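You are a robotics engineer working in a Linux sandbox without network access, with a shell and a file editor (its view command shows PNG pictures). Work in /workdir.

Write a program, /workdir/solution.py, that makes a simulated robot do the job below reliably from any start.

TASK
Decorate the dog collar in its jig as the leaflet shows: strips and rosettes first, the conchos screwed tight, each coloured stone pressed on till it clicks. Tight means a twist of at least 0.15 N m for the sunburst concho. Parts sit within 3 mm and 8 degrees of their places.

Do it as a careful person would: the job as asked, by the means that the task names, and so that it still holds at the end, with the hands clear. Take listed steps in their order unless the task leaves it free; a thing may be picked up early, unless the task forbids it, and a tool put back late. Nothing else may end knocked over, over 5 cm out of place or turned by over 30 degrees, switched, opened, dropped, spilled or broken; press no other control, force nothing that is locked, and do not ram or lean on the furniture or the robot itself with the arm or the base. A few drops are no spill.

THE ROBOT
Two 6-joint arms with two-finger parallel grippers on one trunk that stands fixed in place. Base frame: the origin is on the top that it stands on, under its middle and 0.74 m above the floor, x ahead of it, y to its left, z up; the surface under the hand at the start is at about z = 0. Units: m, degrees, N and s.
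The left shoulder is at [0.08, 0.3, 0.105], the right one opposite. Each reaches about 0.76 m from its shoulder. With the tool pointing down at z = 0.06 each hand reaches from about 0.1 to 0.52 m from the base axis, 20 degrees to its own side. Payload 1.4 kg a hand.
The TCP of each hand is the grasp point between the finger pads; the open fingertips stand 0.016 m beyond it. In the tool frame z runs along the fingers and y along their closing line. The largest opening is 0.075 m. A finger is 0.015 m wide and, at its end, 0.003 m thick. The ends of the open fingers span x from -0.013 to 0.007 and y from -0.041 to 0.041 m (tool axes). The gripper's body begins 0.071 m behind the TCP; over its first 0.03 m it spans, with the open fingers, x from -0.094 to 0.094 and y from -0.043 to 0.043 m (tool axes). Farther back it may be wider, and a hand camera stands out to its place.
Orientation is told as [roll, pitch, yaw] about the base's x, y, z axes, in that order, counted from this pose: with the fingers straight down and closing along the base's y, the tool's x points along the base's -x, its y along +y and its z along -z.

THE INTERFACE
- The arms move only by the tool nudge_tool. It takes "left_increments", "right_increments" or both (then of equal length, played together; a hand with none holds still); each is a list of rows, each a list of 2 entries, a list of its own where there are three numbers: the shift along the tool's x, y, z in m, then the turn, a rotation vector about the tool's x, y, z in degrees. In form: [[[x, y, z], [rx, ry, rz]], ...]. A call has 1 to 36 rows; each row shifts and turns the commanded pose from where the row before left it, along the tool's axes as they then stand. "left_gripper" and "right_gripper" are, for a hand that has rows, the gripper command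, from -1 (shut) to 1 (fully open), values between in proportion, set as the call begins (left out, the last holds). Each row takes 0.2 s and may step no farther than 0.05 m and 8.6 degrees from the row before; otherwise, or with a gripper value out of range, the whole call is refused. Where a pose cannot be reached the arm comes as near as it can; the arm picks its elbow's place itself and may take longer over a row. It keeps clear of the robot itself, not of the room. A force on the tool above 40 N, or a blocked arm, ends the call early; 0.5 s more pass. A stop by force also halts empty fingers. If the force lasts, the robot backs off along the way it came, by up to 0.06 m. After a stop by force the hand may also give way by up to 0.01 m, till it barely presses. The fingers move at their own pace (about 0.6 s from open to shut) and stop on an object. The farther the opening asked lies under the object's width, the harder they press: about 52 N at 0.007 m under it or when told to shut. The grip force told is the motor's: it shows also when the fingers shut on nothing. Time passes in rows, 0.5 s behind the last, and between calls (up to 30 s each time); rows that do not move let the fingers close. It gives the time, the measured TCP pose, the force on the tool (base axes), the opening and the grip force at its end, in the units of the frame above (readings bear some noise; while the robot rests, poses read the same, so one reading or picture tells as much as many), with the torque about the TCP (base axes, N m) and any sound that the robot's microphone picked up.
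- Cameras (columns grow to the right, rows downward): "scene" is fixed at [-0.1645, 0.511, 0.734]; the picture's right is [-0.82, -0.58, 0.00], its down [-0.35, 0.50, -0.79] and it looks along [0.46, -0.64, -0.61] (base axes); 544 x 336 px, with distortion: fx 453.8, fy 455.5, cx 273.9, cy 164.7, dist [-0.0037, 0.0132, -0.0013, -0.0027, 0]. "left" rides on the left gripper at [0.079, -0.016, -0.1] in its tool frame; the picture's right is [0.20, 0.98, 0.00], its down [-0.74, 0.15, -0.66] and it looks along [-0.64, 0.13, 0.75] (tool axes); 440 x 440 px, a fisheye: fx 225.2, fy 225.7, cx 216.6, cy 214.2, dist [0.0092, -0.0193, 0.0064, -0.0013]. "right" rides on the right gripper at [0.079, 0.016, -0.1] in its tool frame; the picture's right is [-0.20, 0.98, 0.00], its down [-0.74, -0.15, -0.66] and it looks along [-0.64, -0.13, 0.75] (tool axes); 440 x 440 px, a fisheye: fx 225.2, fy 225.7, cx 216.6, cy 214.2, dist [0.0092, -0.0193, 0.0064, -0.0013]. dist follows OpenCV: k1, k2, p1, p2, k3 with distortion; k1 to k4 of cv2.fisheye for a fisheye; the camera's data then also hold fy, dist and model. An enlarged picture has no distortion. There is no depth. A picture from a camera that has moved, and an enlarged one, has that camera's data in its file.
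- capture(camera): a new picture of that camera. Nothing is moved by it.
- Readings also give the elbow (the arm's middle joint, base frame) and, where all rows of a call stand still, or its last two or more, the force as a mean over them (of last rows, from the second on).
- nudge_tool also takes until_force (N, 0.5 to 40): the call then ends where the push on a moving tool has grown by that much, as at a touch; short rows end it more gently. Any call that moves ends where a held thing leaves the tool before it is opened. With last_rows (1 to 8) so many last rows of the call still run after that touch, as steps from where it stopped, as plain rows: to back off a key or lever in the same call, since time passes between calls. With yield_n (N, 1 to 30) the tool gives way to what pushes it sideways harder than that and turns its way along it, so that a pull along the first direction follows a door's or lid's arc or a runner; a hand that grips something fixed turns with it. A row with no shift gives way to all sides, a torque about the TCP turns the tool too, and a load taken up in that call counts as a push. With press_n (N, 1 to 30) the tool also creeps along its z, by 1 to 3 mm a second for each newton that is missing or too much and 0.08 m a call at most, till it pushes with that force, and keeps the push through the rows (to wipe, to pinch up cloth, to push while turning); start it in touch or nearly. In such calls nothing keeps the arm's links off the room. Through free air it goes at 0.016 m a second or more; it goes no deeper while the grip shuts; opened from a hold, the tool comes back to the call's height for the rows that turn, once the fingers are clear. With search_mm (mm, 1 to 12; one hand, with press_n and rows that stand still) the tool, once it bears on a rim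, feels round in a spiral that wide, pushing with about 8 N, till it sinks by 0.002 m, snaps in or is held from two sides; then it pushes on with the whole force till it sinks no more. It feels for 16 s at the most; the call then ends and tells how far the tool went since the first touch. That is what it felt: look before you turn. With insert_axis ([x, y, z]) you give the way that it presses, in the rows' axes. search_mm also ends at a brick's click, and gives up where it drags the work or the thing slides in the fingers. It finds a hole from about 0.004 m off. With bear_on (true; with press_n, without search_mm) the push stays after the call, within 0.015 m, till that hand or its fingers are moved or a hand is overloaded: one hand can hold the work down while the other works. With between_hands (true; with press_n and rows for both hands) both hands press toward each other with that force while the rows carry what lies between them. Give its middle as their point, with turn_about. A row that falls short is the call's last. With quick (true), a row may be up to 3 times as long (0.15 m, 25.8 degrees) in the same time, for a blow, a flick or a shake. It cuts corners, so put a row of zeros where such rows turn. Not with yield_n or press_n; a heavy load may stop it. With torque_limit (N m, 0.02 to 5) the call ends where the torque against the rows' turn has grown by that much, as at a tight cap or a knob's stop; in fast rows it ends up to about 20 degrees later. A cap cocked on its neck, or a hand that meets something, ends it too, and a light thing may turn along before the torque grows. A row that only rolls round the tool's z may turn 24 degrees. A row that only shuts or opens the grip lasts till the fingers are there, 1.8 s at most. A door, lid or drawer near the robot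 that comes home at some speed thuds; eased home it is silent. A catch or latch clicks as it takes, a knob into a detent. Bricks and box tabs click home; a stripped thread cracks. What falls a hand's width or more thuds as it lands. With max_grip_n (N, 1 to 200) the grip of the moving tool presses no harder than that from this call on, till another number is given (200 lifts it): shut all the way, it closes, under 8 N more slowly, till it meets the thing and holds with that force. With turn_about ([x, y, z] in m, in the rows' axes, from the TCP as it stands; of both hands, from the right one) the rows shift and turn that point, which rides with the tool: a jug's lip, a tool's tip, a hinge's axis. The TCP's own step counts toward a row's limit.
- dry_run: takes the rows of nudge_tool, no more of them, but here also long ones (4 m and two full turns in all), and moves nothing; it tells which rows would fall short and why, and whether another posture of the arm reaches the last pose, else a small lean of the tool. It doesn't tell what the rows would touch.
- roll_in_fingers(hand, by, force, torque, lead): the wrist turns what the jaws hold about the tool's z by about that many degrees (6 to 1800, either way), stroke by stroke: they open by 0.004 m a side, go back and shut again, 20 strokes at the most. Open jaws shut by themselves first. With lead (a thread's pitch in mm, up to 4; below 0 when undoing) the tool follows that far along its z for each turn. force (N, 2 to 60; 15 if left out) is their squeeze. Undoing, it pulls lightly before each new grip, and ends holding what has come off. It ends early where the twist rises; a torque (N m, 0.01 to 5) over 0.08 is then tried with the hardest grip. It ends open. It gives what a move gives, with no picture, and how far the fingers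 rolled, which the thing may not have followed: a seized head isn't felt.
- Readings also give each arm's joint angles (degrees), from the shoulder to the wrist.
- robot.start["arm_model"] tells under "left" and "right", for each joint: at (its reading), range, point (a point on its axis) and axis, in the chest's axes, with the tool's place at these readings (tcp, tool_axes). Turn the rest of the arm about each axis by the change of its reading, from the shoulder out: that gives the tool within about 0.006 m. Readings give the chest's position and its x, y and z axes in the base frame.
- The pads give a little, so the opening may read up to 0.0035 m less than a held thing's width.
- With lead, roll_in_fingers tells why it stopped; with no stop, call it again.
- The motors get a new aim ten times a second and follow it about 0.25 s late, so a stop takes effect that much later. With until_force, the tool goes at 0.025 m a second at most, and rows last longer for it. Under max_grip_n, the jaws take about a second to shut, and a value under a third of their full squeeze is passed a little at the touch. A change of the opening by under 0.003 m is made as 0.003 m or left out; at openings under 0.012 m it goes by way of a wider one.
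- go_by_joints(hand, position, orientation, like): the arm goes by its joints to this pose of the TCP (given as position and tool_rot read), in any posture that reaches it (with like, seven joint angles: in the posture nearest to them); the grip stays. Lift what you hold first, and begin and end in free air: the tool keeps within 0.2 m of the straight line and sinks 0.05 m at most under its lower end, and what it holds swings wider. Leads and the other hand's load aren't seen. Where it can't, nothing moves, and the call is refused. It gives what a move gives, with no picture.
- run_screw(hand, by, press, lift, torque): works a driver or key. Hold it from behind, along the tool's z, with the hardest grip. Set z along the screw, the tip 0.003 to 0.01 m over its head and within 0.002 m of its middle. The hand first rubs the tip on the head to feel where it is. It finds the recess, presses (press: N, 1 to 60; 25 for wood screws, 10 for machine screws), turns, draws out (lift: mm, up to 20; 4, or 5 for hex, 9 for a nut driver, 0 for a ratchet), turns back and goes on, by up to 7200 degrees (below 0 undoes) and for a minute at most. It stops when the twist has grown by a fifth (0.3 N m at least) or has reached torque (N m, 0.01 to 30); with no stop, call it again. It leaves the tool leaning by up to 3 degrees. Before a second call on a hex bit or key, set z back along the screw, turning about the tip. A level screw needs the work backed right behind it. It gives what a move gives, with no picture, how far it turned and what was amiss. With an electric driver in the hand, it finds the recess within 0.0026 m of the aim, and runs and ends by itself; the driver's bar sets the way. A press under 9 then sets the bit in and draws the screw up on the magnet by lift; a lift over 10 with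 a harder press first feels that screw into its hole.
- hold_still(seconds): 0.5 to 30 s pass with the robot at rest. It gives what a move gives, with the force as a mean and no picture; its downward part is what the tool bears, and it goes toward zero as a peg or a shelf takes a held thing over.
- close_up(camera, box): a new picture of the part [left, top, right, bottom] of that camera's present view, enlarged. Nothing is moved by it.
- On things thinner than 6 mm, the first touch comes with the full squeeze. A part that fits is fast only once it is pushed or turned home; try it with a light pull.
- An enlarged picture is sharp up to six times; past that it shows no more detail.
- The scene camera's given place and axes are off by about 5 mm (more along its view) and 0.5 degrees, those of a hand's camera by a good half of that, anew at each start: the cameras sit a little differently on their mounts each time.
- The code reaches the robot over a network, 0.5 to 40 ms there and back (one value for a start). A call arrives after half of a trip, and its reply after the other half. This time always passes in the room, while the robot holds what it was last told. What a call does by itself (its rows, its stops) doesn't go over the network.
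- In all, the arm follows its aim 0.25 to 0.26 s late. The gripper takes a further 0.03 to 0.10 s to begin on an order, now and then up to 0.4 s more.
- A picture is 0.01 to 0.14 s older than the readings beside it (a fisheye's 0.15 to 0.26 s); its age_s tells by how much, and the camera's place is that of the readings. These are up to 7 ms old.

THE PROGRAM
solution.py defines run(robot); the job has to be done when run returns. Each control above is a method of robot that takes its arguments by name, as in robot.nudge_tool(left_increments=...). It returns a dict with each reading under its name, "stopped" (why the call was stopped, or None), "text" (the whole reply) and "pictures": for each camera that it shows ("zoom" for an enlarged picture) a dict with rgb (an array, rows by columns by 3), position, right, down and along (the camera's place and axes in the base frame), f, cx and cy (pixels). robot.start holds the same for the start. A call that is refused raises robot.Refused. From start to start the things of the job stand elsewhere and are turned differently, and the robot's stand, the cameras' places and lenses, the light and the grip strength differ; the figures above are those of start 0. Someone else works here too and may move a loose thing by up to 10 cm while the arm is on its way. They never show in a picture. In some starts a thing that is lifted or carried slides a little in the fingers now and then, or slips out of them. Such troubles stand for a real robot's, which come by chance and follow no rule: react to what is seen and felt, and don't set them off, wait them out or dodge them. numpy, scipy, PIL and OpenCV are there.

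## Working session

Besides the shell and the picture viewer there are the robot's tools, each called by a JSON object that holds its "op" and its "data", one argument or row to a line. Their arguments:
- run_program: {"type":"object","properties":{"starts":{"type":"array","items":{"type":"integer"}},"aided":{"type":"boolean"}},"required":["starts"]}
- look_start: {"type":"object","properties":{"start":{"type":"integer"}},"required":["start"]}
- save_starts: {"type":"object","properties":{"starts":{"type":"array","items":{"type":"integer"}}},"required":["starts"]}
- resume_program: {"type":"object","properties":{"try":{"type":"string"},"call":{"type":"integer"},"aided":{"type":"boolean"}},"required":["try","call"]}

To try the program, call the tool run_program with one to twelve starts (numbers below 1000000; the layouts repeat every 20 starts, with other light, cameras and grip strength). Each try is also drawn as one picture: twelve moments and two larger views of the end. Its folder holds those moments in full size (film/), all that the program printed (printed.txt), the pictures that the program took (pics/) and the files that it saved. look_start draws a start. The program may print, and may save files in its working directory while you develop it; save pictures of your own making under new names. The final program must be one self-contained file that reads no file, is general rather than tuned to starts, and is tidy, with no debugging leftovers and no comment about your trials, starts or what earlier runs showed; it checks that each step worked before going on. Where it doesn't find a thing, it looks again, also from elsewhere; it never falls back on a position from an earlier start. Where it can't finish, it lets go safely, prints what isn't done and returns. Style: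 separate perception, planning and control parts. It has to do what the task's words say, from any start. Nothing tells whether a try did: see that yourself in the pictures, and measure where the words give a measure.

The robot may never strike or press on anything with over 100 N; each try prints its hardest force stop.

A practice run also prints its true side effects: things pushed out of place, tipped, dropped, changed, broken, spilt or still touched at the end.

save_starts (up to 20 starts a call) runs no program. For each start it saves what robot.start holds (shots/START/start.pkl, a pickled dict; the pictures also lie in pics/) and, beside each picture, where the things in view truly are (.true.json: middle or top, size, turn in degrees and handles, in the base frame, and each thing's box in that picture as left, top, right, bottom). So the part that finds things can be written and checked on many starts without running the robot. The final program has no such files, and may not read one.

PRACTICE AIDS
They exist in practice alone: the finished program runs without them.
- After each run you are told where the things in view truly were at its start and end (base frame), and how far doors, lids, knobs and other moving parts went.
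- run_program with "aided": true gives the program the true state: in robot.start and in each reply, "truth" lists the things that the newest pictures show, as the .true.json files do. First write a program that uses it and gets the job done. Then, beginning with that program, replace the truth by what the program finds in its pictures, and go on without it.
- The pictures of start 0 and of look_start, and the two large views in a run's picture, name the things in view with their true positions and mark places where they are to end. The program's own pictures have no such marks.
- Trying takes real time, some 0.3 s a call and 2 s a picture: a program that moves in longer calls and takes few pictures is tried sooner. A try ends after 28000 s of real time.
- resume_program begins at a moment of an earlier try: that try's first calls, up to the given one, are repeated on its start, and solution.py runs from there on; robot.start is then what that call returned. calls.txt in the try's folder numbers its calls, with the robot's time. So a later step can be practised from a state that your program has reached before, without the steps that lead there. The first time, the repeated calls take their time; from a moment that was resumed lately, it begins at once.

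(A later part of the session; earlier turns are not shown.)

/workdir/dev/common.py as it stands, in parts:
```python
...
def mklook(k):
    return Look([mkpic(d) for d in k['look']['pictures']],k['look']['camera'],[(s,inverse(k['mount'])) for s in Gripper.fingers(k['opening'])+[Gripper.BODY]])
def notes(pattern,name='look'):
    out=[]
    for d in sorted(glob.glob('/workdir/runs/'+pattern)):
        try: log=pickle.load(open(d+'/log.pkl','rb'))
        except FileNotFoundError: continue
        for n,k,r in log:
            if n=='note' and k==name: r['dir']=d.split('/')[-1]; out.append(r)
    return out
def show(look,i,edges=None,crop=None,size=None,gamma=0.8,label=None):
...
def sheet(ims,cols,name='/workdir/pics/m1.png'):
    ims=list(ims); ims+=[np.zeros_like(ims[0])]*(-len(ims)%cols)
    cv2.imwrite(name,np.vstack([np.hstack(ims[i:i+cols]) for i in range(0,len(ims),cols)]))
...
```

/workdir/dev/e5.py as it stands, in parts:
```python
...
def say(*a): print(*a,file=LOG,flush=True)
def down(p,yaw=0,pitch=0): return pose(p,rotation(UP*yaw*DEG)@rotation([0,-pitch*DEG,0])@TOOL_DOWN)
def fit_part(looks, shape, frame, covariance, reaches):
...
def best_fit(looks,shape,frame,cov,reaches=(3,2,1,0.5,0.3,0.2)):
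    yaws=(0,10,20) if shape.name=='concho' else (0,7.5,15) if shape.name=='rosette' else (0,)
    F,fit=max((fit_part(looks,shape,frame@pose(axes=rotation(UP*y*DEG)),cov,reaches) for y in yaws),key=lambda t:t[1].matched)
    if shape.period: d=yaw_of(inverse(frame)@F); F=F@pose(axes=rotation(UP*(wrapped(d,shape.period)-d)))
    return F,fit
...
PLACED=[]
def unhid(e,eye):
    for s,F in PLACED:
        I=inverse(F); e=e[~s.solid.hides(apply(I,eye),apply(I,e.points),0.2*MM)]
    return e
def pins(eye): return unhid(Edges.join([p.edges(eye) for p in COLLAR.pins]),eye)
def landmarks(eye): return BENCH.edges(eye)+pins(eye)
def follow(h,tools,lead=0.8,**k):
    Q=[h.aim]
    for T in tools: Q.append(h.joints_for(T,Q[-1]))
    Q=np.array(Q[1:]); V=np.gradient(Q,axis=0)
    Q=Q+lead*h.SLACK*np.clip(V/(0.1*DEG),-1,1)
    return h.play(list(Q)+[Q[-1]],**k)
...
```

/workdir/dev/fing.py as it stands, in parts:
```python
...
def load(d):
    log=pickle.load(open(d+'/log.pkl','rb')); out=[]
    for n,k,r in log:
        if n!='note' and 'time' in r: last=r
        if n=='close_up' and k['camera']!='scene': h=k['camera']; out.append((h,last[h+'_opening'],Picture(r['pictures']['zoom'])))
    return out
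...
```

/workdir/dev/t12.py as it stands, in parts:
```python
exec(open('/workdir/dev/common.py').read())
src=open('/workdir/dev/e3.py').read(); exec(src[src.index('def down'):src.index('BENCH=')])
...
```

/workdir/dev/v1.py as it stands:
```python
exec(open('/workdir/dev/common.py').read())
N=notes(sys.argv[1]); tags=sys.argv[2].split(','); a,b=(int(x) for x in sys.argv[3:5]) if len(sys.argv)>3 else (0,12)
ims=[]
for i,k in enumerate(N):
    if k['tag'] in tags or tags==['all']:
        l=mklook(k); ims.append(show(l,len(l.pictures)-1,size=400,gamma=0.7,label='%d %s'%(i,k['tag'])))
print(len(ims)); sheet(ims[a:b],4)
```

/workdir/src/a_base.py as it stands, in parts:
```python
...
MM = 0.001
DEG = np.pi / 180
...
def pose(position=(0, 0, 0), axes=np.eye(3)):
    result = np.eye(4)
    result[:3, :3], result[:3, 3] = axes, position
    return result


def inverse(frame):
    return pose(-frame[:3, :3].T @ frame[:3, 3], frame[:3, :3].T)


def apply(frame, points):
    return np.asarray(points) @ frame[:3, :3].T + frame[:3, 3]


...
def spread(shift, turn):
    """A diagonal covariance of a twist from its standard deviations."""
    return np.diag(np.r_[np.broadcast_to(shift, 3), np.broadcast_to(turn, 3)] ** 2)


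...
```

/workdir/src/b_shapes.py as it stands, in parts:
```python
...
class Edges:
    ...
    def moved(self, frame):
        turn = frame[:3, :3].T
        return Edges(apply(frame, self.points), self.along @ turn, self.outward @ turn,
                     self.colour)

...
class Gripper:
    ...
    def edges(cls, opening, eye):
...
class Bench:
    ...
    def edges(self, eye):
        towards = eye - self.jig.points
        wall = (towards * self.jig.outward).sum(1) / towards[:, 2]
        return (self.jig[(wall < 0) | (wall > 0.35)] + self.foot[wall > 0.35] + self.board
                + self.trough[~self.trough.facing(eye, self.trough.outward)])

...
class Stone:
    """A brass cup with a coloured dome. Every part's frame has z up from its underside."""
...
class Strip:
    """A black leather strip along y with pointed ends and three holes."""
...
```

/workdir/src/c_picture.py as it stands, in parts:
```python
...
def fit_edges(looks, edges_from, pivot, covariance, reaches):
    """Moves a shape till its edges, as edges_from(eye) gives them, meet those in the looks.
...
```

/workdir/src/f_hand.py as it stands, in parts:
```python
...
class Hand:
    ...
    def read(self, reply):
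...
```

```bash
cd /workdir; f(){ sed "s/array//g; s/  */ /g; s/{'time': [0-9.]*}//; s/None//; s/'time': [0-9.]*//" $1 | cut -c1-170; }; f runs/013_start20/verbose.txt | grep -v "look \|^ grip\|^ part \[" 
```

```text
mount True
13 pre err [-0.03 -0.44 0.27 0.08 -0.13 0.04] F [0.3, -0.8, -0.3] [-0.01, -0.03, -0.01] op 0.048 0.0  
17 down err [-0.84 -1.03 -0.62 -0.05 -0.01 0.13] F [0.8, 1.0, 1.3] [-0.03, 0.02, -0.03] op 0.048 0.0  
19 shut err [-0.73 -0.43 -0.6 0.14 0.01 0.02] F [0.1, -0.3, -0.3] [0.05, 0.0, -0.01] op 0.0352 9.7  
20 lift err [-2. -0.45 23.69 0.19 0.71 0.02] F [-1.0, -0.6, -1.2] [0.02, -0.04, -0.01] op 0.0352 9.4  
 collar [ 0.24 -0. -0.08 0.06 -0.07 0.06] 217 322
 PART at [-0.85 -0.41 37.35] [-0.13 0.08 10.87]
26 hover err [-0.98 -1.02 -0.38 -0.13 0.07 0.02] F [-0.3, 0.0, -0.8] [0.04, -0.03, 0.01] op 0.0352 9.3  
 collar [ 0.18 -0.12 -0.1 0.01 -0.11 0.08] 193 317
 PART at [-1.05 -0.86 24.82] [-0.23 0.33 11.02]
30 in err [-0.25 0.31 0.17 0.07 -0.07 0.1 ] F [-0.2, -0.7, -0.9] [0.07, 0.02, 0.04] op 0.0352 9.1  
 collar [-0.19 -0.09 -0.34 0. -0.21 0.02] 204 321
 PART at [ 0.49 0.66 19.23] [ 0.1 0.17 11.13]
33 home err [ 0.15 0.24 0.41 -0.01 -0.03 -0.03] F [-1.0, -0.6, -0.9] [0.04, -0.03, 0.0] op 0.0352 9.4  
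 collar [-0.12 -0.09 -0.66 0.03 -0.24 0.04] 187 315
 PART at [-0.21 -0.07 15.81] [-0.04 -0.37 11.24]
44 pre err [-1.36 -1.46 -0.74 -0.06 0.21 0.09] F [0.5, 0.2, 0.2] [-0.04, 0.0, 0.05] op 0.0372 0.0  
48 down err [-0.99 -0.21 -0.43 0.24 -0.06 -0.12] F [0.3, 0.6, -0.1] [-0.02, 0.02, -0.02] op 0.0372 0.1  
50 shut err [-0.89 -0.31 -0.43 0.24 -0.06 -0.12] F [0.0, 0.6, 0.1] [-0.01, -0.01, 0.0] op 0.0252 35.6  
51 lift err [-2.54 -2.37 25.25 -0.32 0.45 -0.13] F [0.8, 0.5, -1.6] [0.0, -0.05, -0.03] op 0.0252 35.5  
 collar [-0.75 -0.15 -0.17 -0.09 0.19 -0.03] 114 168
 PART at [-1.17 -0.99 41.92] [ 0.42 -0.17 6.55]
57 hover err [ 0.17 0.11 -0.29 0.04 0.01 0.08] F [0.7, -0.1, -0.4] [-0.02, 0.02, -0.01] op 0.0252 35.7  
 collar [-1. 0.31 -0.57 -0.19 -0.13 0.03] 106 166
 PART at [-0.59 0.69 24.71] [0.1 0.22 6.78]
61 in err [-0.27 1.36 0.75 0.12 -0.09 -0.19] F [-0.8, -0.6, -0.9] [0.03, -0.02, -0.02] op 0.0252 35.2  
 collar [-0.85 0.29 -0.54 -0.37 -0.11 0.11] 122 175
 PART at [-0.01 -0.04 19.9 ] [0.28 0.12 6.26]
64 home err [-0.35 0.37 2.77 0.22 -0.22 -0.1 ] F [0.1, -0.7, -0.3] [0.0, 0.01, 0.0] op 0.0252 34.8  
 collar [-0.99 0.24 -0.45 -0.31 0.09 0.06] 122 177
 PART at [-0.02 0.01 19.8 ] [ 0.41 -0.05 5.91]
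J [ 65.33 2.56 121.85 54.26 90.37 -48.91]
 turn 65 lag [-0.36 0.81 -0.32 0.02 -0.33 0.59] err [-0.39 -0.41 0.73] F [-1.9, -1.7, 0.3] [0.09, -0.1, 0.05] 0.0252 
 turn 20 lag [-0.36 -0.5 0.52 -0.36 -0.48 0.39] err [-0.04 -0.08 0.54] F [1.3, 2.1, -0.5] [-0.06, 0.01, 0.07] 0.0252 
 turn -25 lag [-0.23 -0.69 0.63 -0.14 -0.44 0.42] err [ 0.54 -0.15 0.15] F [3.1, 3.0, -1.3] [-0.08, 0.04, 0.08] 0.0252 
 turn -70 lag [ 0.18 -0.48 0.22 0.65 -0.26 0.35] err [-0.45 -0.39 -0.65] F [2.2, 0.9, 0.4] [0.01, 0.0, 0.05] 0.0252 
 collar [-0.18 -0.27 -0.36 -0.03 0.03 0.09] 149 211
 concho [ 0.03 0.3 20.03 -0.13 -0.34 5.8 ] 0.71 tool [-0.55 -0.39 38.61]
74 back err [-2.52 0.76 1.22 0.21 0.23 0.11] F [1.1, 1.6, 1.1] [-0.04, 0.03, -0.06] op 0.0372 0.0  
75 regrip err [-0.53 1.22 1.69 0.06 -0.17 -0.29] F [-0.2, -0.8, 0.0] [0.04, 0.01, -0.01] op 0.0372 0.0  
 turn 65 lag [-0.2 1.1 -0.39 0.35 -0.15 0.58] err [0.39 0.53 1.34] F [-1.0, -1.6, 1.3] [0.04, 0.04, 0.05] 0.0256 
 turn 20 lag [-0.04 -0.31 0.5 0.09 -0.2 0.74] err [1.72 0.98 1.02] F [0.5, 1.7, 0.0] [-0.05, -0.01, 0.04] 0.0256 
 turn -25 lag [-0.05 -0.41 0.41 0.26 -0.47 0.74] err [ 1.6 -0.21 0.25] F [0.4, 1.3, -0.9] [-0.03, -0.05, 0.07] 0.0256 
 turn -70 lag [ 0.13 -0.64 0.54 0.14 -0.51 0.13] err [-0.27 -0.95 -0.13] F [1.0, 1.6, 0.2] [0.05, -0.03, 0.03] 0.0256 
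 collar [-0.19 -0.29 -0.37 0.01 -0.06 0.13] 156 210
 concho [ 0.03 0.36 19.73 -0.08 -0.29 5.94] 0.7 tool [ 0.32 -1.83 39.96]
85 back err [-1.85 1.89 1.74 0.28 0.14 0.13] F [0.9, 1.4, 1.0] [0.01, 0.02, 0.0] op 0.0368 0.0  
86 regrip err [-0.05 0.74 0.72 0.15 -0.03 0.04] F [-0.4, -1.1, -0.9] [0.05, -0.02, 0.0] op 0.0368 0.1  
 turn 65 lag [-0.25 0.79 -0.27 0.21 -0.32 0.96] err [0.84 0.19 0.69] F [0.0, -0.3, 0.8] [0.1, 0.04, 0.04] 0.0256 
 turn 20 lag [-0.37 -0.39 0.48 -0.03 -0.83 0.64] err [1.58 0.19 0.44] F [0.7, 0.2, -1.0] [0.09, -0.04, 0.03] 0.0256 
 turn -25 lag [-0.21 -0.97 0.9 -0.03 -0.72 0.7 ] err [ 2.19 0.44 -0.12] F [1.7, 1.6, 0.0] [0.03, -0.07, 0.04] 0.0256 
 turn -70 lag [ 0.27 -0.44 0.46 0.11 -0.81 0.4 ] err [ 0.45 -2.11 0.02] F [2.0, 1.7, -1.0] [0.04, -0.04, 0.1] 0.0256 
 collar [-0.51 -0.15 0.06 -0.11 -0.11 -0.11] 162 210
 concho [ 0.08 0.21 19.11 -0.22 -0.22 5.75] 0.71 tool [-0.4 -1.33 40.63]
96 back err [-1.12 0.65 4.12 0.16 -0.02 -0.02] F [2.4, 3.2, 0.6] [0.02, -0.03, -0.06] op 0.0368 0.0  
97 regrip err [-2.28 0.97 1.52 0.03 0.03 0.18] F [0.4, 0.5, 0.0] [-0.02, 0.05, 0.03] op 0.0368 0.1  
 turn 65 lag [-0.53 0.81 -0.11 0.09 -0.59 0.53] err [0.4 1.09 1.43] F [-0.8, -2.3, 0.5] [0.05, -0.01, 0.04] 0.0256 
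 turn 20 lag [-0.21 -0.42 0.68 -0.2 -0.58 0.55] err [1.83 0.88 1.22] F [1.4, 1.3, 0.2] [-0.1, -0.06, 0.03] 0.0256 
 turn -25 lag [-0.42 -0.5 0.76 -0.12 -0.98 0.44] err [1.82 0.3 0.98] F [0.8, 1.7, -1.5] [0.06, -0.04, 0.02] 0.0256 
 turn -70 lag [-0.18 -0.44 0.45 0.4 -0.97 0.01] err [ 0.37 -0.42 -0.06] F [1.6, 1.6, -0.3] [0.0, -0.08, 0.04] 0.0256 
 collar [ 0.03 -0.06 -0.2 -0.07 -0.11 -0.1 ] 154 210
 concho [ 0.06 0.18 18.7 -0.3 -0.19 5.91] 0.7 tool [-0.69 -1.26 38.04]
107 back err [-2.05 -0.02 2.14 0.08 -0.02 0.02] F [0.3, 0.1, 0.2] [-0.03, -0.01, -0.04] op 0.0368 0.0  
108 regrip err [-0.24 1.21 0.41 -0.06 -0.19 0.12] F [1.1, 1.1, -0.2] [-0.01, 0.05, 0.03] op 0.0368 0.0  
 turn 65 lag [-0.54 0.85 -0.4 0.12 -0.64 0.26] err [-0.43 -0.1 0.59] F [-0.8, -1.7, -0.5] [0.0, -0.02, 0.03] 0.0256 
 turn 20 lag [-0.49 -1.01 0.95 -0.52 -0.63 0.5 ] err [0.68 1.17 0.07] F [2.4, 1.2, 0.3] [0.09, 0.01, 0.05] 0.0256 
 turn -25 lag [-0.45 -0.39 0.35 0.17 -0.77 0.45] err [ 0.62 0.14 -0.14] F [1.6, 1.6, 0.7] [-0.01, -0.03, 0.03] 0.0256 
 turn -70 lag [-0.02 -0.21 0.38 0.1 -0.75 0.4 ] err [-0.78 -1.42 0.55] F [2.1, 1.0, -0.9] [0.04, -0.09, 0.06] 0.0256 
 collar [ 0.09 -0.14 -0.34 -0.1 -0.16 -0.02] 175 223
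 concho [ 0.03 0.26 18.42 -0.21 -0.22 5.95] 0.7 tool [-1.77 -1.17 37.57]
118 back err [-2.16 -0.1 2.67 0.17 -0.1 0.14] F [0.1, 0.2, 0.6] [-0.02, -0.01, 0.02] op 0.0368 0.2  
119 regrip err [-1.55 -0.12 0.51 -0.13 0.09 -0.06] F [0.8, -0.6, -0.4] [0.03, 0.03, 0.01] op 0.0368 0.0  
 turn 65 lag [-0.47 0.72 -0.26 -0.15 -0.53 0.44] err [-0.55 -0.56 0.75] F [0.3, -1.8, 0.3] [0.05, -0.02, 0.06] 0.0256 
 turn 20 lag [-0.68 -0.65 0.65 -0.29 -0.57 0.53] err [-0.34 1.39 0.28] F [0.2, -0.3, -2.2] [0.08, 0.03, 0.05] 0.0256 
 turn -25 lag [-0.5 -0.58 0.65 -0.26 -0.77 0.31] err [0.25 0.11 0.39] F [1.5, 2.5, -0.8] [-0.01, -0.02, 0.0] 0.0256 
 turn -70 lag [-0.06 -0.45 0.58 -0.07 -0.6 0.08] err [-0.91 -0.75 0.6 ] F [1.1, 0.3, -1.2] [0.04, -0.04, 0.06] 0.0256 
 collar [-0.16 -0.35 -0.41 -0. -0.17 0.09] 158 214
 concho [ 0.02 0.39 18.16 -0.01 -0.13 5.93] 0.71 tool [-1.13 -1.06 38.47]
129 back err [-3.64 0.54 2.29 -0.04 0.09 0.11] F [0.9, 2.2, 0.1] [0.0, 0.01, -0.01] op 0.0368 0.1  
130 regrip err [ 0.04 0.1 0.96 -0.09 -0.04 0.11] F [1.1, 1.8, 0.7] [-0.02, -0.01, 0.02] op 0.0368 0.1  
 turn 65 lag [-0.72 1.07 -0.48 0.09 -0.81 0.36] err [-0.65 -0.16 1.19] F [0.7, -2.7, 0.3] [0.09, 0.0, 0.08] 0.0256 
 turn 20 lag [-0.64 -0.38 0.62 -0.32 -0.79 0.45] err [0.36 1.02 1.17] F [2.1, 0.9, -1.1] [-0.03, 0.02, 0.04] 0.0256 
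 turn -25 lag [-0.44 -0.25 0.46 0.1 -0.8 0.25] err [1.05 0.54 0.79] F [1.2, 1.8, -0.7] [0.02, -0.03, 0.0] 0.0256 
 turn -70 lag [-0.27 0.17 0.09 0.5 -0.77 -0.26] err [-0.8 -0.24 0.8 ] F [2.0, 0.3, -0.8] [0.08, -0.06, 0.04] 0.0256 
 collar [ 0.06 -0.49 -0.56 -0.03 -0.11 -0.03] 154 226
 concho [-0.01 0.54 17.96 0.17 -0.22 5.61] 0.74 tool [-2.45 -2.49 37.3 ]
140 back err [-1.26 0.55 4.09 0.37 -0.21 0.25] F [1.6, 1.2, 0.9] [-0.02, -0.01, -0.04] op 0.0368 0.1  
141 regrip err [-1.33 -0.06 0.54 -0.02 -0.07 0.05] F [-0.5, -0.8, -0.2] [-0.01, 0.01, 0.03] op 0.0368 0.1  
 turn 65 lag [-0.51 0.89 -0.44 0.11 -0.56 0.61] err [-0.34 -0.29 0.58] F [-1.9, -2.0, -0.6] [0.04, -0.04, 0.04] 0.0256 
 turn 20 lag [-0.48 -0.15 0.2 -0.01 -0.77 0.55] err [ 0.38 -0.01 0.41] F [2.3, 2.9, -0.6] [-0.04, 0.01, 0.06] 0.0256 
 turn -25 lag [-0.36 -0.26 0.39 0.13 -0.92 0.67] err [ 1.26 -0.2 0.41] F [1.7, 2.7, -1.2] [0.0, -0.07, 0.01] 0.0256 
 turn -70 lag [-0.25 -0.4 0.67 0.15 -1.13 1.11] err [-0.2 -0.32 0.92] F [2.2, 1.2, -0.9] [0.05, -0.06, 0.13] 0.0256 
 collar [ 0.16 0.06 0.15 -0.06 -0.06 -0.18] 148 208
 concho [ 0.07 0.15 17.08 -0.27 -0.26 8.3 ] 0.69 tool [-0.59 -0.56 38.91]
151 back err [-2.04 1.15 2.99 -0.06 0.15 0.12] F [0.7, 1.3, 0.4] [0.01, -0.01, -0.05] op 0.0368 0.0  
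152 regrip err [-0.82 -0.28 -0.11 -0.15 0.11 0.02] F [-0.3, 0.2, -0.3] [-0.01, -0.01, -0.01] op 0.0368 0.0  
164 pre err [-0.24 -0.19 -0.76 -0.04 -0.02 0.04] F [-0.8, -0.6, -0.4] [0.02, -0.05, -0.01] op 0.0368 0.1  
168 down err [-0.75 1.51 0.22 0.03 -0.25 -0. ] F [-0.7, -0.4, -0.1] [-0.02, 0.02, 0.02] op 0.0368 0.0  
170 shut err [-0.75 1.61 0.23 0.03 -0.25 -0. ] F [-0.1, 0.0, -0.5] [0.0, 0.03, 0.0] op 0.0256 15.4  
171 lift err [-3.06 1.1 25.76 -0.15 0.64 0.09] F [0.0, -0.8, -1.1] [-0.02, -0.05, 0.01] op 0.0256 15.9  
 collar [-0.68 -0.68 -0.02 -0.05 0.13 -0.11] 83 85
 PART at [ 1.78 2.17 40.13] [-0.76 1.38 0.3 ]
177 hover err [-0.36 1.31 -0.29 -0.07 0.23 0.12] F [0.1, -1.3, 0.6] [0.03, -0.03, 0.04] op 0.0256 16.1  
 collar [-0.64 -0.21 0.23 -0.07 0.02 -0.28] 92 94
 PART at [-0.09 0.91 24.24] [-0.11 0.58 0.24]
181 in err [ 0.03 1.26 0.31 0.06 -0.41 -0.06] F [1.0, -0.1, 0.1] [0.0, 0.0, 0.0] op 0.0256 15.5  
 collar [-0.66 -0.48 0.55 -0.24 0.03 -0.23] 116 136
 PART at [-0.03 1.18 18.21] [ 0.54 -0.3 -0.13]
184 home err [ 0.42 1.35 0.83 0.14 -0.33 -0.23] F [-0.5, 0.2, 0.0] [0.02, 0.0, 0.01] op 0.0256 15.7  
 collar [-0.78 -0.43 0.44 -0.22 0.06 -0.26] 114 143
 PART at [ 0.73 1.11 15.61] [ 0.16 -0.55 -0.14]
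195 pre err [-0.04 1.06 1.56 0.14 -0.25 -0.03] F [-1.2, 0.4, -0.6] [0.01, -0.06, 0.03] op 0.0256 0.0  
199 down err [-0.87 0.34 -0.4 -0.09 0.17 -0.26] F [-1.1, -0.2, -0.4] [0.0, 0.0, 0.01] op 0.0256 0.1  
201 shut err [-0.67 0.34 -0.3 -0.09 0.17 -0.26] F [0.8, -0.6, 0.0] [0.01, 0.02, 0.0] op 0.0148 51.5  
202 lift err [-3.44 -0.28 25.35 -0.23 0.67 -0.16] F [0.1, -0.8, -1.4] [0.0, 0.01, -0.01] op 0.0148 51.9  
 collar [-0.1 0.1 -0.35 -0.03 -0.08 -0.02] 175 243
 PART at [-0.54 0.18 41.02] [-0.23 1.34 11.32]
208 hover err [-0.73 0.68 0.6 -0.05 -0.17 -0.24] F [1.4, 0.7, -0.5] [0.01, -0.02, -0.02] op 0.0148 52.2  
 collar [-0.38 0.1 -0.08 0.05 0.03 -0.02] 145 228
 PART at [-1.48 1.15 25.83] [ 0.23 0.51 11.37]
212 in err [-0.24 1.43 1.59 0.13 -0.07 0.06] F [0.4, -0.4, -0.1] [0.05, -0.01, 0.0] op 0.0148 52.0  
 collar [-0.34 0.06 -0.11 0.1 0.08 0.05] 146 228
 PART at [ 0.39 0.16 19.83] [ 0.12 -1.19 11.33]
215 home err [-0.42 0.42 1.09 -0.04 -0.1 0.09] F [0.8, -0.7, -0.1] [0.01, -0.02, 0.02] op 0.0148 51.8  
 collar [-0.32 0.03 -0.12 0.16 0.05 0.08] 153 229
 PART at [-0.18 0.63 18.67] [ 0.2 -0.43 11.71]
218 press 4 err [ 0.71 0.65 1.02 0.15 -0.07 0.04] F [-0.6, -0.5, 0.0] [0.0, 0.05, 0.0] op 0.0148 52.2  
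219 press 8 err [ 0.01 0.26 -1.3 0.06 -0.18 0.04] F [0.3, 0.4, 4.0] [0.0, 0.0, -0.01] op 0.0148 52.1  
 collar [-0.33 0.03 -0.14 0.13 -0. 0.03] 165 247
 part at [ -0.46 -127.57 16.53]
222 press 12 err [-0.45 0.22 -1.19 -0.19 -0.12 0.06] F [-0.3, -1.5, 8.8] [0.14, -0.02, 0.05] op 0.0148 51.9  
223 press 16 err [-0.14 -0.17 -1.39 -0.2 -0.12 -0.14] F [-1.1, -0.7, 12.0] [0.09, -0.02, -0.02] op 0.0148 52.1  
224 press 20 err [-0.35 0.12 -1.49 -0.19 -0.12 0.06] F [0.3, -0.7, 15.5] [0.09, -0.02, -0.05] op 0.0148 51.7  
 collar [-0.3 0.03 -0.21 0.13 0.01 0.06] 154 246
 part at [ -0.37 -127.57 16.41]
227 press 25 err [-0.4 0.15 -1.32 -0.16 -0.01 0.03] F [-0.7, -1.4, 20.0] [0.07, 0.01, -0.06] op 0.0148 52.8  
228 press 30 err [-0.5 0.55 -2.12 -0.16 -0.01 -0.07] F [1.1, -1.1, 24.4] [0.07, 0.04, -0.08] op 0.0148 51.9  
229 press 36 err [-2.36 -0.33 -4.02 -0.5 0.36 -0.26] F [1.3, -0.3, 27.6] [0.1, 0.04, -0.02] op 0.0148 52.1  
 collar [-0.45 -0.02 0.01 0.11 0.04 0.03] 145 242
 part at [ 0.25 -127.73 15.86]
232 relax err [ 0.46 0.93 0.96 0.51 -0.42 0.06] F [-0.7, 0.1, -0.5] [-0.01, 0.02, 0.0] op 0.0144 51.9  
```

```bash
cd /workdir; f(){ sed "s/array//g; s/  */ /g; s/{'time': [0-9.]*}//; s/None//; s/'time': [0-9.]*//" $1 | cut -c1-150; }; f runs/013_start2/verbose.txt | grep "PART\|part at\|concho\|press\|swirl\|turn -70\|relax" | grep -v look; python3 - <<'E'
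import pickle
for d in ('013_start2','013_start20'):
    log=pickle.load(open('/workdir/runs/%s/log.pkl'%d,'rb')); seen=set()
    for i,(n,k,r) in enumerate(log):
        if n in('nudge_tool',):
            for line in r['text'].split('\n'):
                key=line.split(':')[0]
                if key not in seen: seen.add(key); print(d,i,line) if not key.startswith(('left','right_','chest','time')) else 0
E
```

```text
 PART at [ 2.43 -1.31 42.76] [-0.19 -0.43 11.53]
 PART at [ 0.07 -0.24 24.72] [-0.19 0.6 11.49]
 PART at [ 0.69 -0.42 19.49] [-0.27 -0.43 11.41]
 PART at [-0.43 -0.3 16.94] [ 0.06 -0.18 11.12]
 PART at [ 1.98 -2.68 43.48] [0.42 0.15 3.65]
 PART at [-1.15 -1.61 26.1 ] [-0.2 0.18 3.96]
 PART at [-0.2 -0.08 20.76] [ 0.38 -0.05 4.08]
 PART at [-0.18 -0.14 20.84] [ 0.33 -0.11 4.6 ]
 turn -70 lag [ 0.18 -0.55 0.07 -0.15 -0.12 0.57] err [-0.75 -0.45 -1.59] F [2.8, 3.6, 0.1] [-0.13, 0.01, 0.04] 0.0254 
 concho [-0.06 0.45 20.27 0.03 -0.03 4.97] 0.77 tool [ 0.66 0.29 38.02]
 turn -70 lag [ 0.01 -0.61 0.27 -0.31 -0.43 -0.04] err [-0.26 0.08 -1.28] F [1.8, 1.9, 0.1] [-0.08, 0.03, 0.03] 0.0257 
 concho [ 0.03 0.13 19.5 -0.32 -0.15 5.35] 0.76 tool [ 0.58 -1.67 38.02]
 turn -70 lag [ 0.19 -0.71 0.22 -0.32 -0.36 0.2 ] err [-0.03 -0.76 -1.97] F [1.3, 0.0, 0.1] [0.06, -0.01, 0.04] 0.0257 
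 concho [ 0.02 0.25 19.24 -0.22 -0.19 5.23] 0.78 tool [ 0.2 -1.28 36.23]
 turn -70 lag [ 0.11 -0.65 0.18 -0.32 -0.61 0.22] err [ 0.03 -1.13 -2.05] F [3.3, 1.4, -0.7] [-0.01, 0.06, 0.07] 0.0257 
 concho [ 0.02 0.42 19.01 0.01 -0.19 5.29] 0.77 tool [-0.46 -1.28 35.4 ]
 turn -70 lag [ 0.21 -0.63 0.27 -0.44 -0.61 0.29] err [ 0.37 -1.34 -1.59] F [0.6, -0.7, 0.1] [0.03, 0.01, 0.05] 0.0257 
 concho [ 0.02 0.37 18.57 -0.12 -0.29 5.61] 0.82 tool [ 0.28 -1.47 36.22]
 turn -70 lag [ 0.17 -0.76 0.43 -0.56 -0.56 0.33] err [ 0.22 -0.94 -1.56] F [2.5, -0.3, 0.2] [0.03, -0.04, 0.05] 0.0257 
 concho [ 0.02 0.5 18.31 0.03 -0.15 5.66] 0.78 tool [ 0.32 -1.63 34.87]
 turn -70 lag [ 0.16 -0.67 0.25 -0.28 -0.42 0.21] err [ 0.06 -0.37 -1.74] F [2.4, 0.5, 1.5] [0.04, 0.01, 0.07] 0.0257 
 concho [-0.01 0.64 18.08 0.16 -0.16 5.45] 0.8 tool [-0.26 -1.02 35.31]
 turn -70 lag [ 0.16 -0.79 0.39 -0.23 -0.81 1.21] err [ 0.73 -0.65 -1.94] F [2.2, 1.1, 0.1] [0.02, -0.01, 0.18] 0.0257 
 concho [ 0.02 0.4 17.42 -0.06 -0.19 7.08] 0.76 tool [ 0.24 -0.93 34.82]
 PART at [ 0.99 -0.82 39.8 ] [-0.18 0.05 0.44]
 PART at [-0.57 0.59 25.23] [ 0.19 -0.01 0.23]
 PART at [ 0.05 -0.01 18.11] [ 0.05 0.13 -0.3 ]
 PART at [ 0.17 0.9 16.82] [ 0.07 -0.01 0.1 ]
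 PART at [-0.45 -0.9 37.87] [ 0.25 2.58 11.49]
 PART at [-0.4 0.41 25.14] [ 0.24 -0.61 11.67]
 PART at [-0.82 0.53 19.7 ] [ 0.22 -1.09 11.91]
 PART at [-0.4 0.46 19.52] [ 0.25 -0.42 12.17]
217 press 4 err [-0.38 -0.07 1.79 0.25 -0. -0.04] F [0.0, -0.6, 3.5] [0.04, 0.05, 0.0] op 0.0148 60.0  
218 press 8 err [-0.48 0.1 1.6 0.15 -0.01 0.06] F [0.5, 0.4, 9.0] [0.03, 0.12, -0.02] op 0.0148 60.1  
 part at [ -0.41 -127.5 19.43]
221 press 12 err [-0.57 0.33 1.65 0.29 0.05 0.09] F [0.5, 0.9, 12.7] [0.03, 0.12, -0.05] op 0.0148 60.0  
222 press 16 err [-0.77 0.61 1.36 0.29 0.05 0.19] F [1.1, -0.6, 16.7] [0.02, 0.09, 0.02] op 0.0148 59.7  
223 press 20 err [-0.68 0.04 0.86 0.3 0.05 0.09] F [-0.8, 0.5, 19.2] [0.08, 0.07, -0.01] op 0.0148 60.1  
 part at [ -0.49 -127.5 19.39]
226 press 25 err [-0.37 -0.29 1.72 0.22 0.01 0.01] F [1.1, 0.5, 23.1] [0.08, 0.17, -0.01] op 0.0148 60.2  
227 press 30 err [-2.07 -0.8 0.13 0.1 0.3 0.1 ] F [0.1, 0.3, 27.8] [0.07, 0.14, 0.02] op 0.0148 60.2  
228 press 36 err [-2.87 -1.37 -1.83 -0.14 0.67 0.1 ] F [0.9, 1.3, 31.7] [0.06, 0.22, -0.01] op 0.0148 60.5  
 part at [ -0.31 -127.61 19.22]
231 relax err [ 1.47 1.38 7.29 1.16 -0.6 -0.01] F [0.3, 0.5, 1.5] [-0.01, 0.02, 0.01] op 0.0148 60.3  
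013_start2 2 right joints allow a turn about the tool's z of: [120.0, -130.0]
013_start20 2 right joints allow a turn about the tool's z of: [130.0, -120.0]
```

```bash
cd /workdir; grep -il "click\|sound\|heard" runs/013_*/* 2>/dev/null; tail -12 runs/013_start2/calls.txt | cut -c1-200; sed "s/array//g; s/  */ /g" runs/013_start2/verbose.txt | tail -52 | grep -v "press\|collar" | cut -c1-150; python3 - <<'E'
import pickle
for d in ('013_start2','013_start20'):
    log=pickle.load(open('/workdir/runs/%s/log.pkl'%d,'rb')); keys=set()
    for i,(n,k,r) in enumerate(log):
        if n!='note': keys|=set(r)
    print(keys)
    print([ (t['name'],t['centre'],t['foot_top_z'],t['size']) for t in [r for n,k,r in log if n!='note' and r.get('truth')][-1]['truth'] if abs(t['centre'][0]-(0.24 if d.endswith('t2') else .19))<0.003])
E
python3 dev/v1.py '013_start2' hover,in,home,pressed,after 17 29
```

```text
runs/013_start2/log.pkl
runs/013_start2/solution.py
runs/013_start20/log.pkl
runs/013_start20/solution.py
224 517.8 s capture
225 517.9 s close_up
226 519.2 s nudge_tool
227 520.3 s nudge_tool
228 521.4 s nudge_tool
229 521.4 s capture
230 521.5 s close_up
231 522.8 s nudge_tool
232 524.5 s nudge_tool
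233 526.6 s nudge_tool
234 526.6 s capture
235 526.6 s close_up
 PART at [ 0.17 0.9 16.82] [ 0.07 -0.01 0.1 ]
190 look after (([ 0.21, 0.96, -0.36, -0.01, -0.06, 0.15]), 0.94)
193 look over (([ 0.8 , -0.85, 2.59, 0.62, -0.31, 0.3 ]), 0.96)
 part [ 1.07 -0.31 0.56 -0.1 -0.87 0.05] 0.8508771929824561
195 pre err [-1.66 0.27 -0.4 -0.04 0.22 0.04] F [-0.7, -0.5, -0.1] [-0.01, 0.01, 0.03] op 0.0257 0.1 None {'time': 463.2}
197 look pre (([-0.5 , -0.54, -1.35, 0.22, -0.12, -0.04]), 0.95)
 part [-0.02 0.11 0.02 0.06 -0.19 0.12] 0.7818181818181819
199 down err [-0.23 -1.04 0.15 -0.09 -0.32 -0.12] F [1.1, -0.1, -0.6] [0.0, 0.03, 0.03] op 0.0257 0.2 None {'time': 474.4}
201 shut err [-0.23 -0.85 0.35 -0.09 -0.32 -0.12] F [-0.5, 0.1, 0.0] [0.0, 0.01, -0.01] op 0.0148 59.9 None {'time': 477.5}
202 lift err [-3.84 -0.24 22.4 0.02 0.69 0.01] F [-0.2, -0.5, -2.1] [-0.01, -0.06, -0.01] op 0.0148 60.1 None {'time': 479.8}
205 look hover (([ 0.94, -0.44, -1.51, -0.57, 0.68, -0.28]), 0.78)
 grip [ 0.88 -0.92 -1.32 -0.41 1.83 0.07] 0.6461538461538462 [ 0.76 -0.04 16.94]
 PART at [-0.45 -0.9 37.87] [ 0.25 2.58 11.49]
207 hover err [ 0.17 -0.31 -0.1 0.07 -0.02 -0.28] F [-1.4, 0.7, -0.1] [0.01, 0.0, 0.01] op 0.0148 59.9 None {'time': 496.2}
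209 look hover (([-0.56, 0.77, 0.51, -0.03, 0.19, 0.23]), 0.84)
 grip [ 0.38 0.16 -0.79 -0.24 -0.56 0.06] 0.7352941176470589 [ 1.14 0.12 16.15]
 PART at [-0.4 0.41 25.14] [ 0.24 -0.61 11.67]
211 in err [-0.43 0.54 1.28 0.39 -0.27 0.02] F [-0.7, 0.5, 1.2] [0.01, -0.01, -0.03] op 0.0148 60.4 None {'time': 505.1}
213 look in (([-0.55, 0.3 , 0.2 , -0.03, 0.13, 0.08]), 0.85)
 grip [-0.04 -0. -0.14 0.04 -0.81 0.02] 0.7352941176470589 [ 1.1 0.12 16. ]
 PART at [-0.82 0.53 19.7 ] [ 0.22 -1.09 11.91]
214 home err [-0.81 0.7 2.17 0.17 -0.07 0.19] F [-0.1, 0.1, 0.6] [0.06, 0.02, 0.01] op 0.0148 59.8 None {'time': 511.8}
216 look home (([ 0.25, -0.11, 0.02, 0.07, 0.06, -0.12]), 0.85)
 grip [-0.15 -0. 0.03 0.03 -0.41 0.01] 0.7941176470588235 [ 0.94 0.12 16.04]
 PART at [-0.4 0.46 19.52] [ 0.25 -0.42 12.17]
 grip [-0.05 0.01 0.1 -0.12 -0.07 -0.01] 0.8235294117647058 [ 0.9 0.13 16.14]
 part at [ -0.41 -127.5 19.43]
 grip [ 0.09 0.03 -0.05 -0.1 0.3 -0. ] 0.8088235294117647 [ 0.99 0.15 16.08]
 part at [ -0.49 -127.5 19.39]
 grip [-0.19 -0.06 0.13 0.2 -0.44 0.02] 0.7941176470588235 [ 0.8 0.09 16.21]
 part at [ -0.31 -127.61 19.22]
231 relax err [ 1.47 1.38 7.29 1.16 -0.6 -0.01] F [0.3, 0.5, 1.5] [-0.01, 0.02, 0.01] op 0.0148 60.3 None {'time': 522.8}
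235 look after (([-1.07, -1. , -6.04, -0.65, 0.15, -0. ]), 0.86)
{'arm_model', 'time', "right joints allow a turn about the tool's z of", 'left_mean force', '4.04 times; it has an f, cx and cy of its own', '2.25 times; it has an f, cx and cy of its own', '5.61 times; it has an f, cx and cy of its own', 'right_joint angles', 'right_elbow', '4.91 times; it has an f, cx and cy of its own', 'left_ft_torque', '3.81 times; it has an f, cx and cy of its own', 'right_mean force', 'text', '3.97 times; it has an f, cx and cy of its own', '4.77 times; it has an f, cx and cy of its own', 'right_opening', '3.91 times; it has an f, cx and cy of its own', '4.30 times; it has an f, cx and cy of its own', '3.98 times; it has an f, cx and cy of its own', '3.83 times; it has an f, cx and cy of its own', '5.76 times; it has an f, cx and cy of its own', 'chest axes', '3.82 times; it has an f, cx and cy of its own', '4.00 times; it has an f, cx and cy of its own', 'left_gripper_force', 'right_gripper_force', '5.21 times; it has an f, cx and cy of its own', '2.08 times; it has an f, cx and cy of its own', '3.92 times; it has an f, cx and cy of its own', '3.93 times; it has an f, cx and cy of its own', 'pictures', 'truth', '3.85 times; it has an f, cx and cy of its own', '5.08 times; it has an f, cx and cy of its own', 'right_position', 'left_position', 'left_opening', 'right_tool_rot', 'stopped', 'right_force', '2.09 times; it has an f, cx and cy of its own', 'chest position', '3.84 times; it has an f, cx and cy of its own', 'left_tool_rot', '5.68 times; it has an f, cx and cy of its own', '2.22 times; it has an f, cx and cy of its own', '4.05 times; it has an f, cx and cy of its own', '3.88 times; it has an f, cx and cy of its own', 'left_force', 'right_ft_torque', 'left_elbow', 'taken', '4.06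 times; it has an f, cx and cy of its own', '3.96 times; it has an f, cx and cy of its own', '5.62 times; it has an f, cx and cy of its own', '3.86 times; it has an f, cx and cy of its own', 'left_joint angles'}
[('leather overlay strip', [0.241, -0.178, 0.015], [0.014, 0.017], [0.098, 0.026, 0.003]), ('leather rosette', [0.239, -0.049, 0.015], [0.013, 0.017], [0.036, 0.036, 0.003]), ('sunburst concho', [0.24, -0.05, 0.022], [0.016, 0.027], [0.027, 0.027, 0.011]), ('stone stud', [0.24, -0.178, 0.023], [0.017, 0.029], [0.016, 0.016, 0.012]), ('dog collar', [0.24, -0.062, 0.015], [0.009, 0.022], [0.516, 0.038, 0.013])]
{'arm_model', 'time', "right joints allow a turn about the tool's z of", 'left_mean force', '4.04 times; it has an f, cx and cy of its own', '4.15 times; it has an f, cx and cy of its own', 'right_joint angles', 'right_elbow', '2.32 times; it has an f, cx and cy of its own', '4.16 times; it has an f, cx and cy of its own', 'left_ft_torque', 'right_mean force', 'text', '4.77 times; it has an f, cx and cy of its own', '4.19 times; it has an f, cx and cy of its own', 'right_opening', '2.15 times; it has an f, cx and cy of its own', '2.16 times; it has an f, cx and cy of its own', '4.30 times; it has an f, cx and cy of its own', '3.98 times; it has an f, cx and cy of its own', '4.01 times; it has an f, cx and cy of its own', 'chest axes', '5.79 times; it has an f, cx and cy of its own', 'left_gripper_force', '4.08 times; it has an f, cx and cy of its own', 'right_gripper_force', '2.34 times; it has an f, cx and cy of its own', '4.17 times; it has an f, cx and cy of its own', '5.06 times; it has an f, cx and cy of its own', '5.28 times; it has an f, cx and cy of its own', 'pictures', '4.10 times; it has an f, cx and cy of its own', 'truth', '4.02 times; it has an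 f, cx and cy of its own', '4.18 times; it has an f, cx and cy of its own', '5.38 times; it has an f, cx and cy of its own', 'right_position', '2.17 times; it has an f, cx and cy of its own', 'left_position', '5.66 times; it has an f, cx and cy of its own', 'left_opening', 'right_tool_rot', 'stopped', '5.75 times; it has an f, cx and cy of its own', 'right_force', 'chest position', '2.19 times; it has an f, cx and cy of its own', 'left_tool_rot', '4.05 times; it has an f, cx and cy of its own', 'left_force', 'right_ft_torque', 'left_elbow', 'taken', '5.69 times; it has an f, cx and cy of its own', '4.06 times; it has an f, cx and cy of its own', '5.70 times; it has an f, cx and cy of its own', 'left_joint angles', '5.65 times; it has an f, cx and cy of its own', '4.09 times; it has an f, cx and cy of its own', '3.99 times; it has an f, cx and cy of its own'}
[('leather overlay strip', [0.19, -0.226, 0.015], [0.014, 0.017], [0.098, 0.026, 0.003]), ('leather rosette', [0.19, -0.099, 0.015], [0.013, 0.016], [0.036, 0.036, 0.003]), ('sunburst concho', [0.189, -0.099, 0.022], [0.016, 0.027], [0.027, 0.027, 0.011]), ('stone stud', [0.189, -0.227, 0.023], [0.017, 0.029], [0.016, 0.016, 0.012]), ('dog collar', [0.189, -0.111, 0.015], [0.009, 0.022], [0.516, 0.038, 0.013])]
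23
```

View /workdir/pics/m1.png

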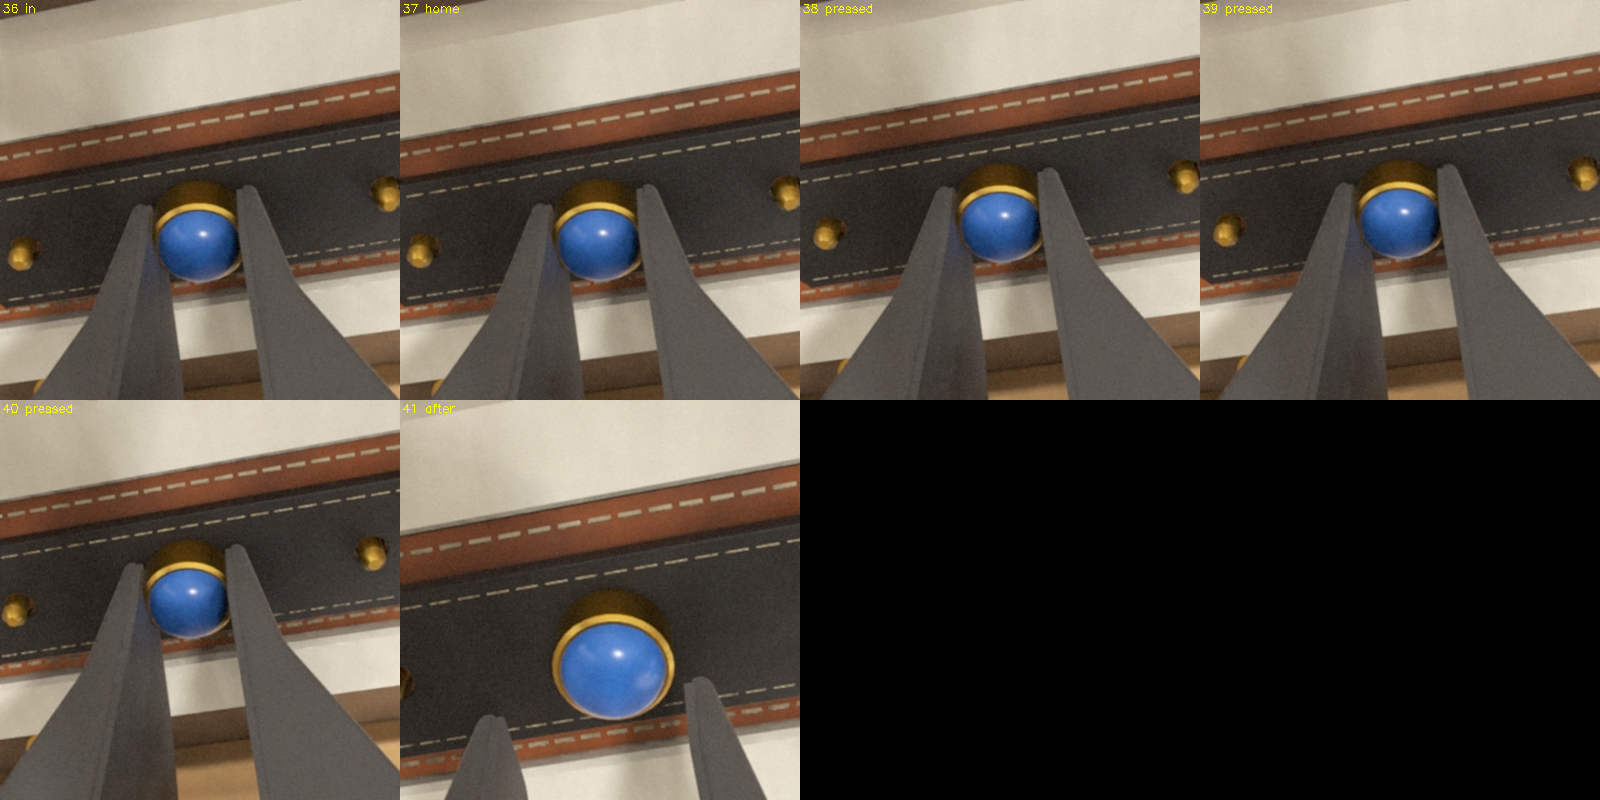

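```bash
cd /workdir; python3 - <<'E'
import pickle,re
for d in ('013_start2','013_start20'):
    log=pickle.load(open('/workdir/runs/%s/log.pkl'%d,'rb')); c=0
    for i,(n,k,r) in enumerate(log):
        if n!='note':
            c+=1
            for kk,v in r.items():
                if isinstance(v,str):
                    for m in re.finditer(r'.{0,60}(click|sound|heard|crack|thud).{0,60}',v,re.I): print(d,c-1,n,kk,m.group(0))
E
grep -a -o -i ".\{20\}\(click\|sound\|heard\).\{20\}" runs/013_start2/log.pkl | head -3
cat > dev/t13.py <<'E'
exec(open('/workdir/dev/common.py').read())
src=open('/workdir/dev/e5.py').read(); exec(src[src.index('def down'):src.index('def follow')])
PLACED.append((Strip(),pose([0,-0.128,0.0143])))
for d,col in (('013_start2','blue'),('013_start20','white')):
  N=notes(d); ims=[]
  for k in N[-8:]:
    l=mklook(k); y=-0.128; st=COLLAR.stitches; st=st[abs(st.points[:,1]-y)<0.05]
    C=fit_edges([l],lambda eye:unhid(st,eye)+pins(eye),np.array([0,y,0.0143]),spread(1*MM,0.4*DEG),np.array([1,0.6,0.4,0.3,0.2])*MM).motion
    S=Stone(col); o=[]
    if k['tag']=='hover': continue
    for lat in (0.05,3):
        F,fit=best_fit([l],S,C@pose([0,y,0.018]),spread([lat*MM,lat*MM,3*MM],[0.5*DEG,0.5*DEG,1*DEG])); o+=[((inverse(C)@F)[:3,3]-[0,y,0])/MM,round(fit.support,2)]
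    print(k['tag'],*o); ims.append(show(l,1,S.edges(apply(inverse(F),l.eye)).moved(F),crop=(F[:3,3]+[0,0,0.005],0.014),size=400,gamma=0.6))
  if col=='blue': I=ims[-4:]
sheet(I+ims[-4:],4)
E
python3 dev/t13.py
```

```text
eK:_H7VB4G6,A7-HA<IGCLICKFCMGDMJGKHELJGNLGOKE
in [ 0.03  0.02 17.14] 0.6 [ 0.13  0.13 17.08] 0.64
home [ 0.02  0.03 17.61] 0.48 [ 0.66  0.08 16.74] 0.82
pressed [ 0.01  0.02 17.45] 0.42 [ 0.96 -0.03 16.14] 0.75
pressed [ 0.01  0.02 17.31] 0.45 [ 0.87 -0.01 16.15] 0.75
pressed [ 0.    0.02 17.22] 0.44 [ 1.02 -0.06 15.83] 0.7
after [ 0.01 -0.01 16.93] 0.63 [-0.06 -0.01 17.04] 0.62
in [ 0.01 -0.01 21.08] 0.51 [-0.28 -0.21 21.4 ] 0.68
home [ 0.02  0.01 19.32] 0.68 [-0.19  0.12 19.59] 0.7
pressed [ 0.02 -0.03 16.95] 0.65 [-0.37 -0.11 17.41] 0.7
pressed [ 0.02 -0.04 16.97] 0.73 [-0.22 -0.13 17.24] 0.75
pressed [ 0.01 -0.04 17.15] 0.73 [-0.47 -0.07 17.71] 0.76
after [ 0.06 -0.09 17.05] 0.59 [-0.52 -0.1  17.85] 0.66
```

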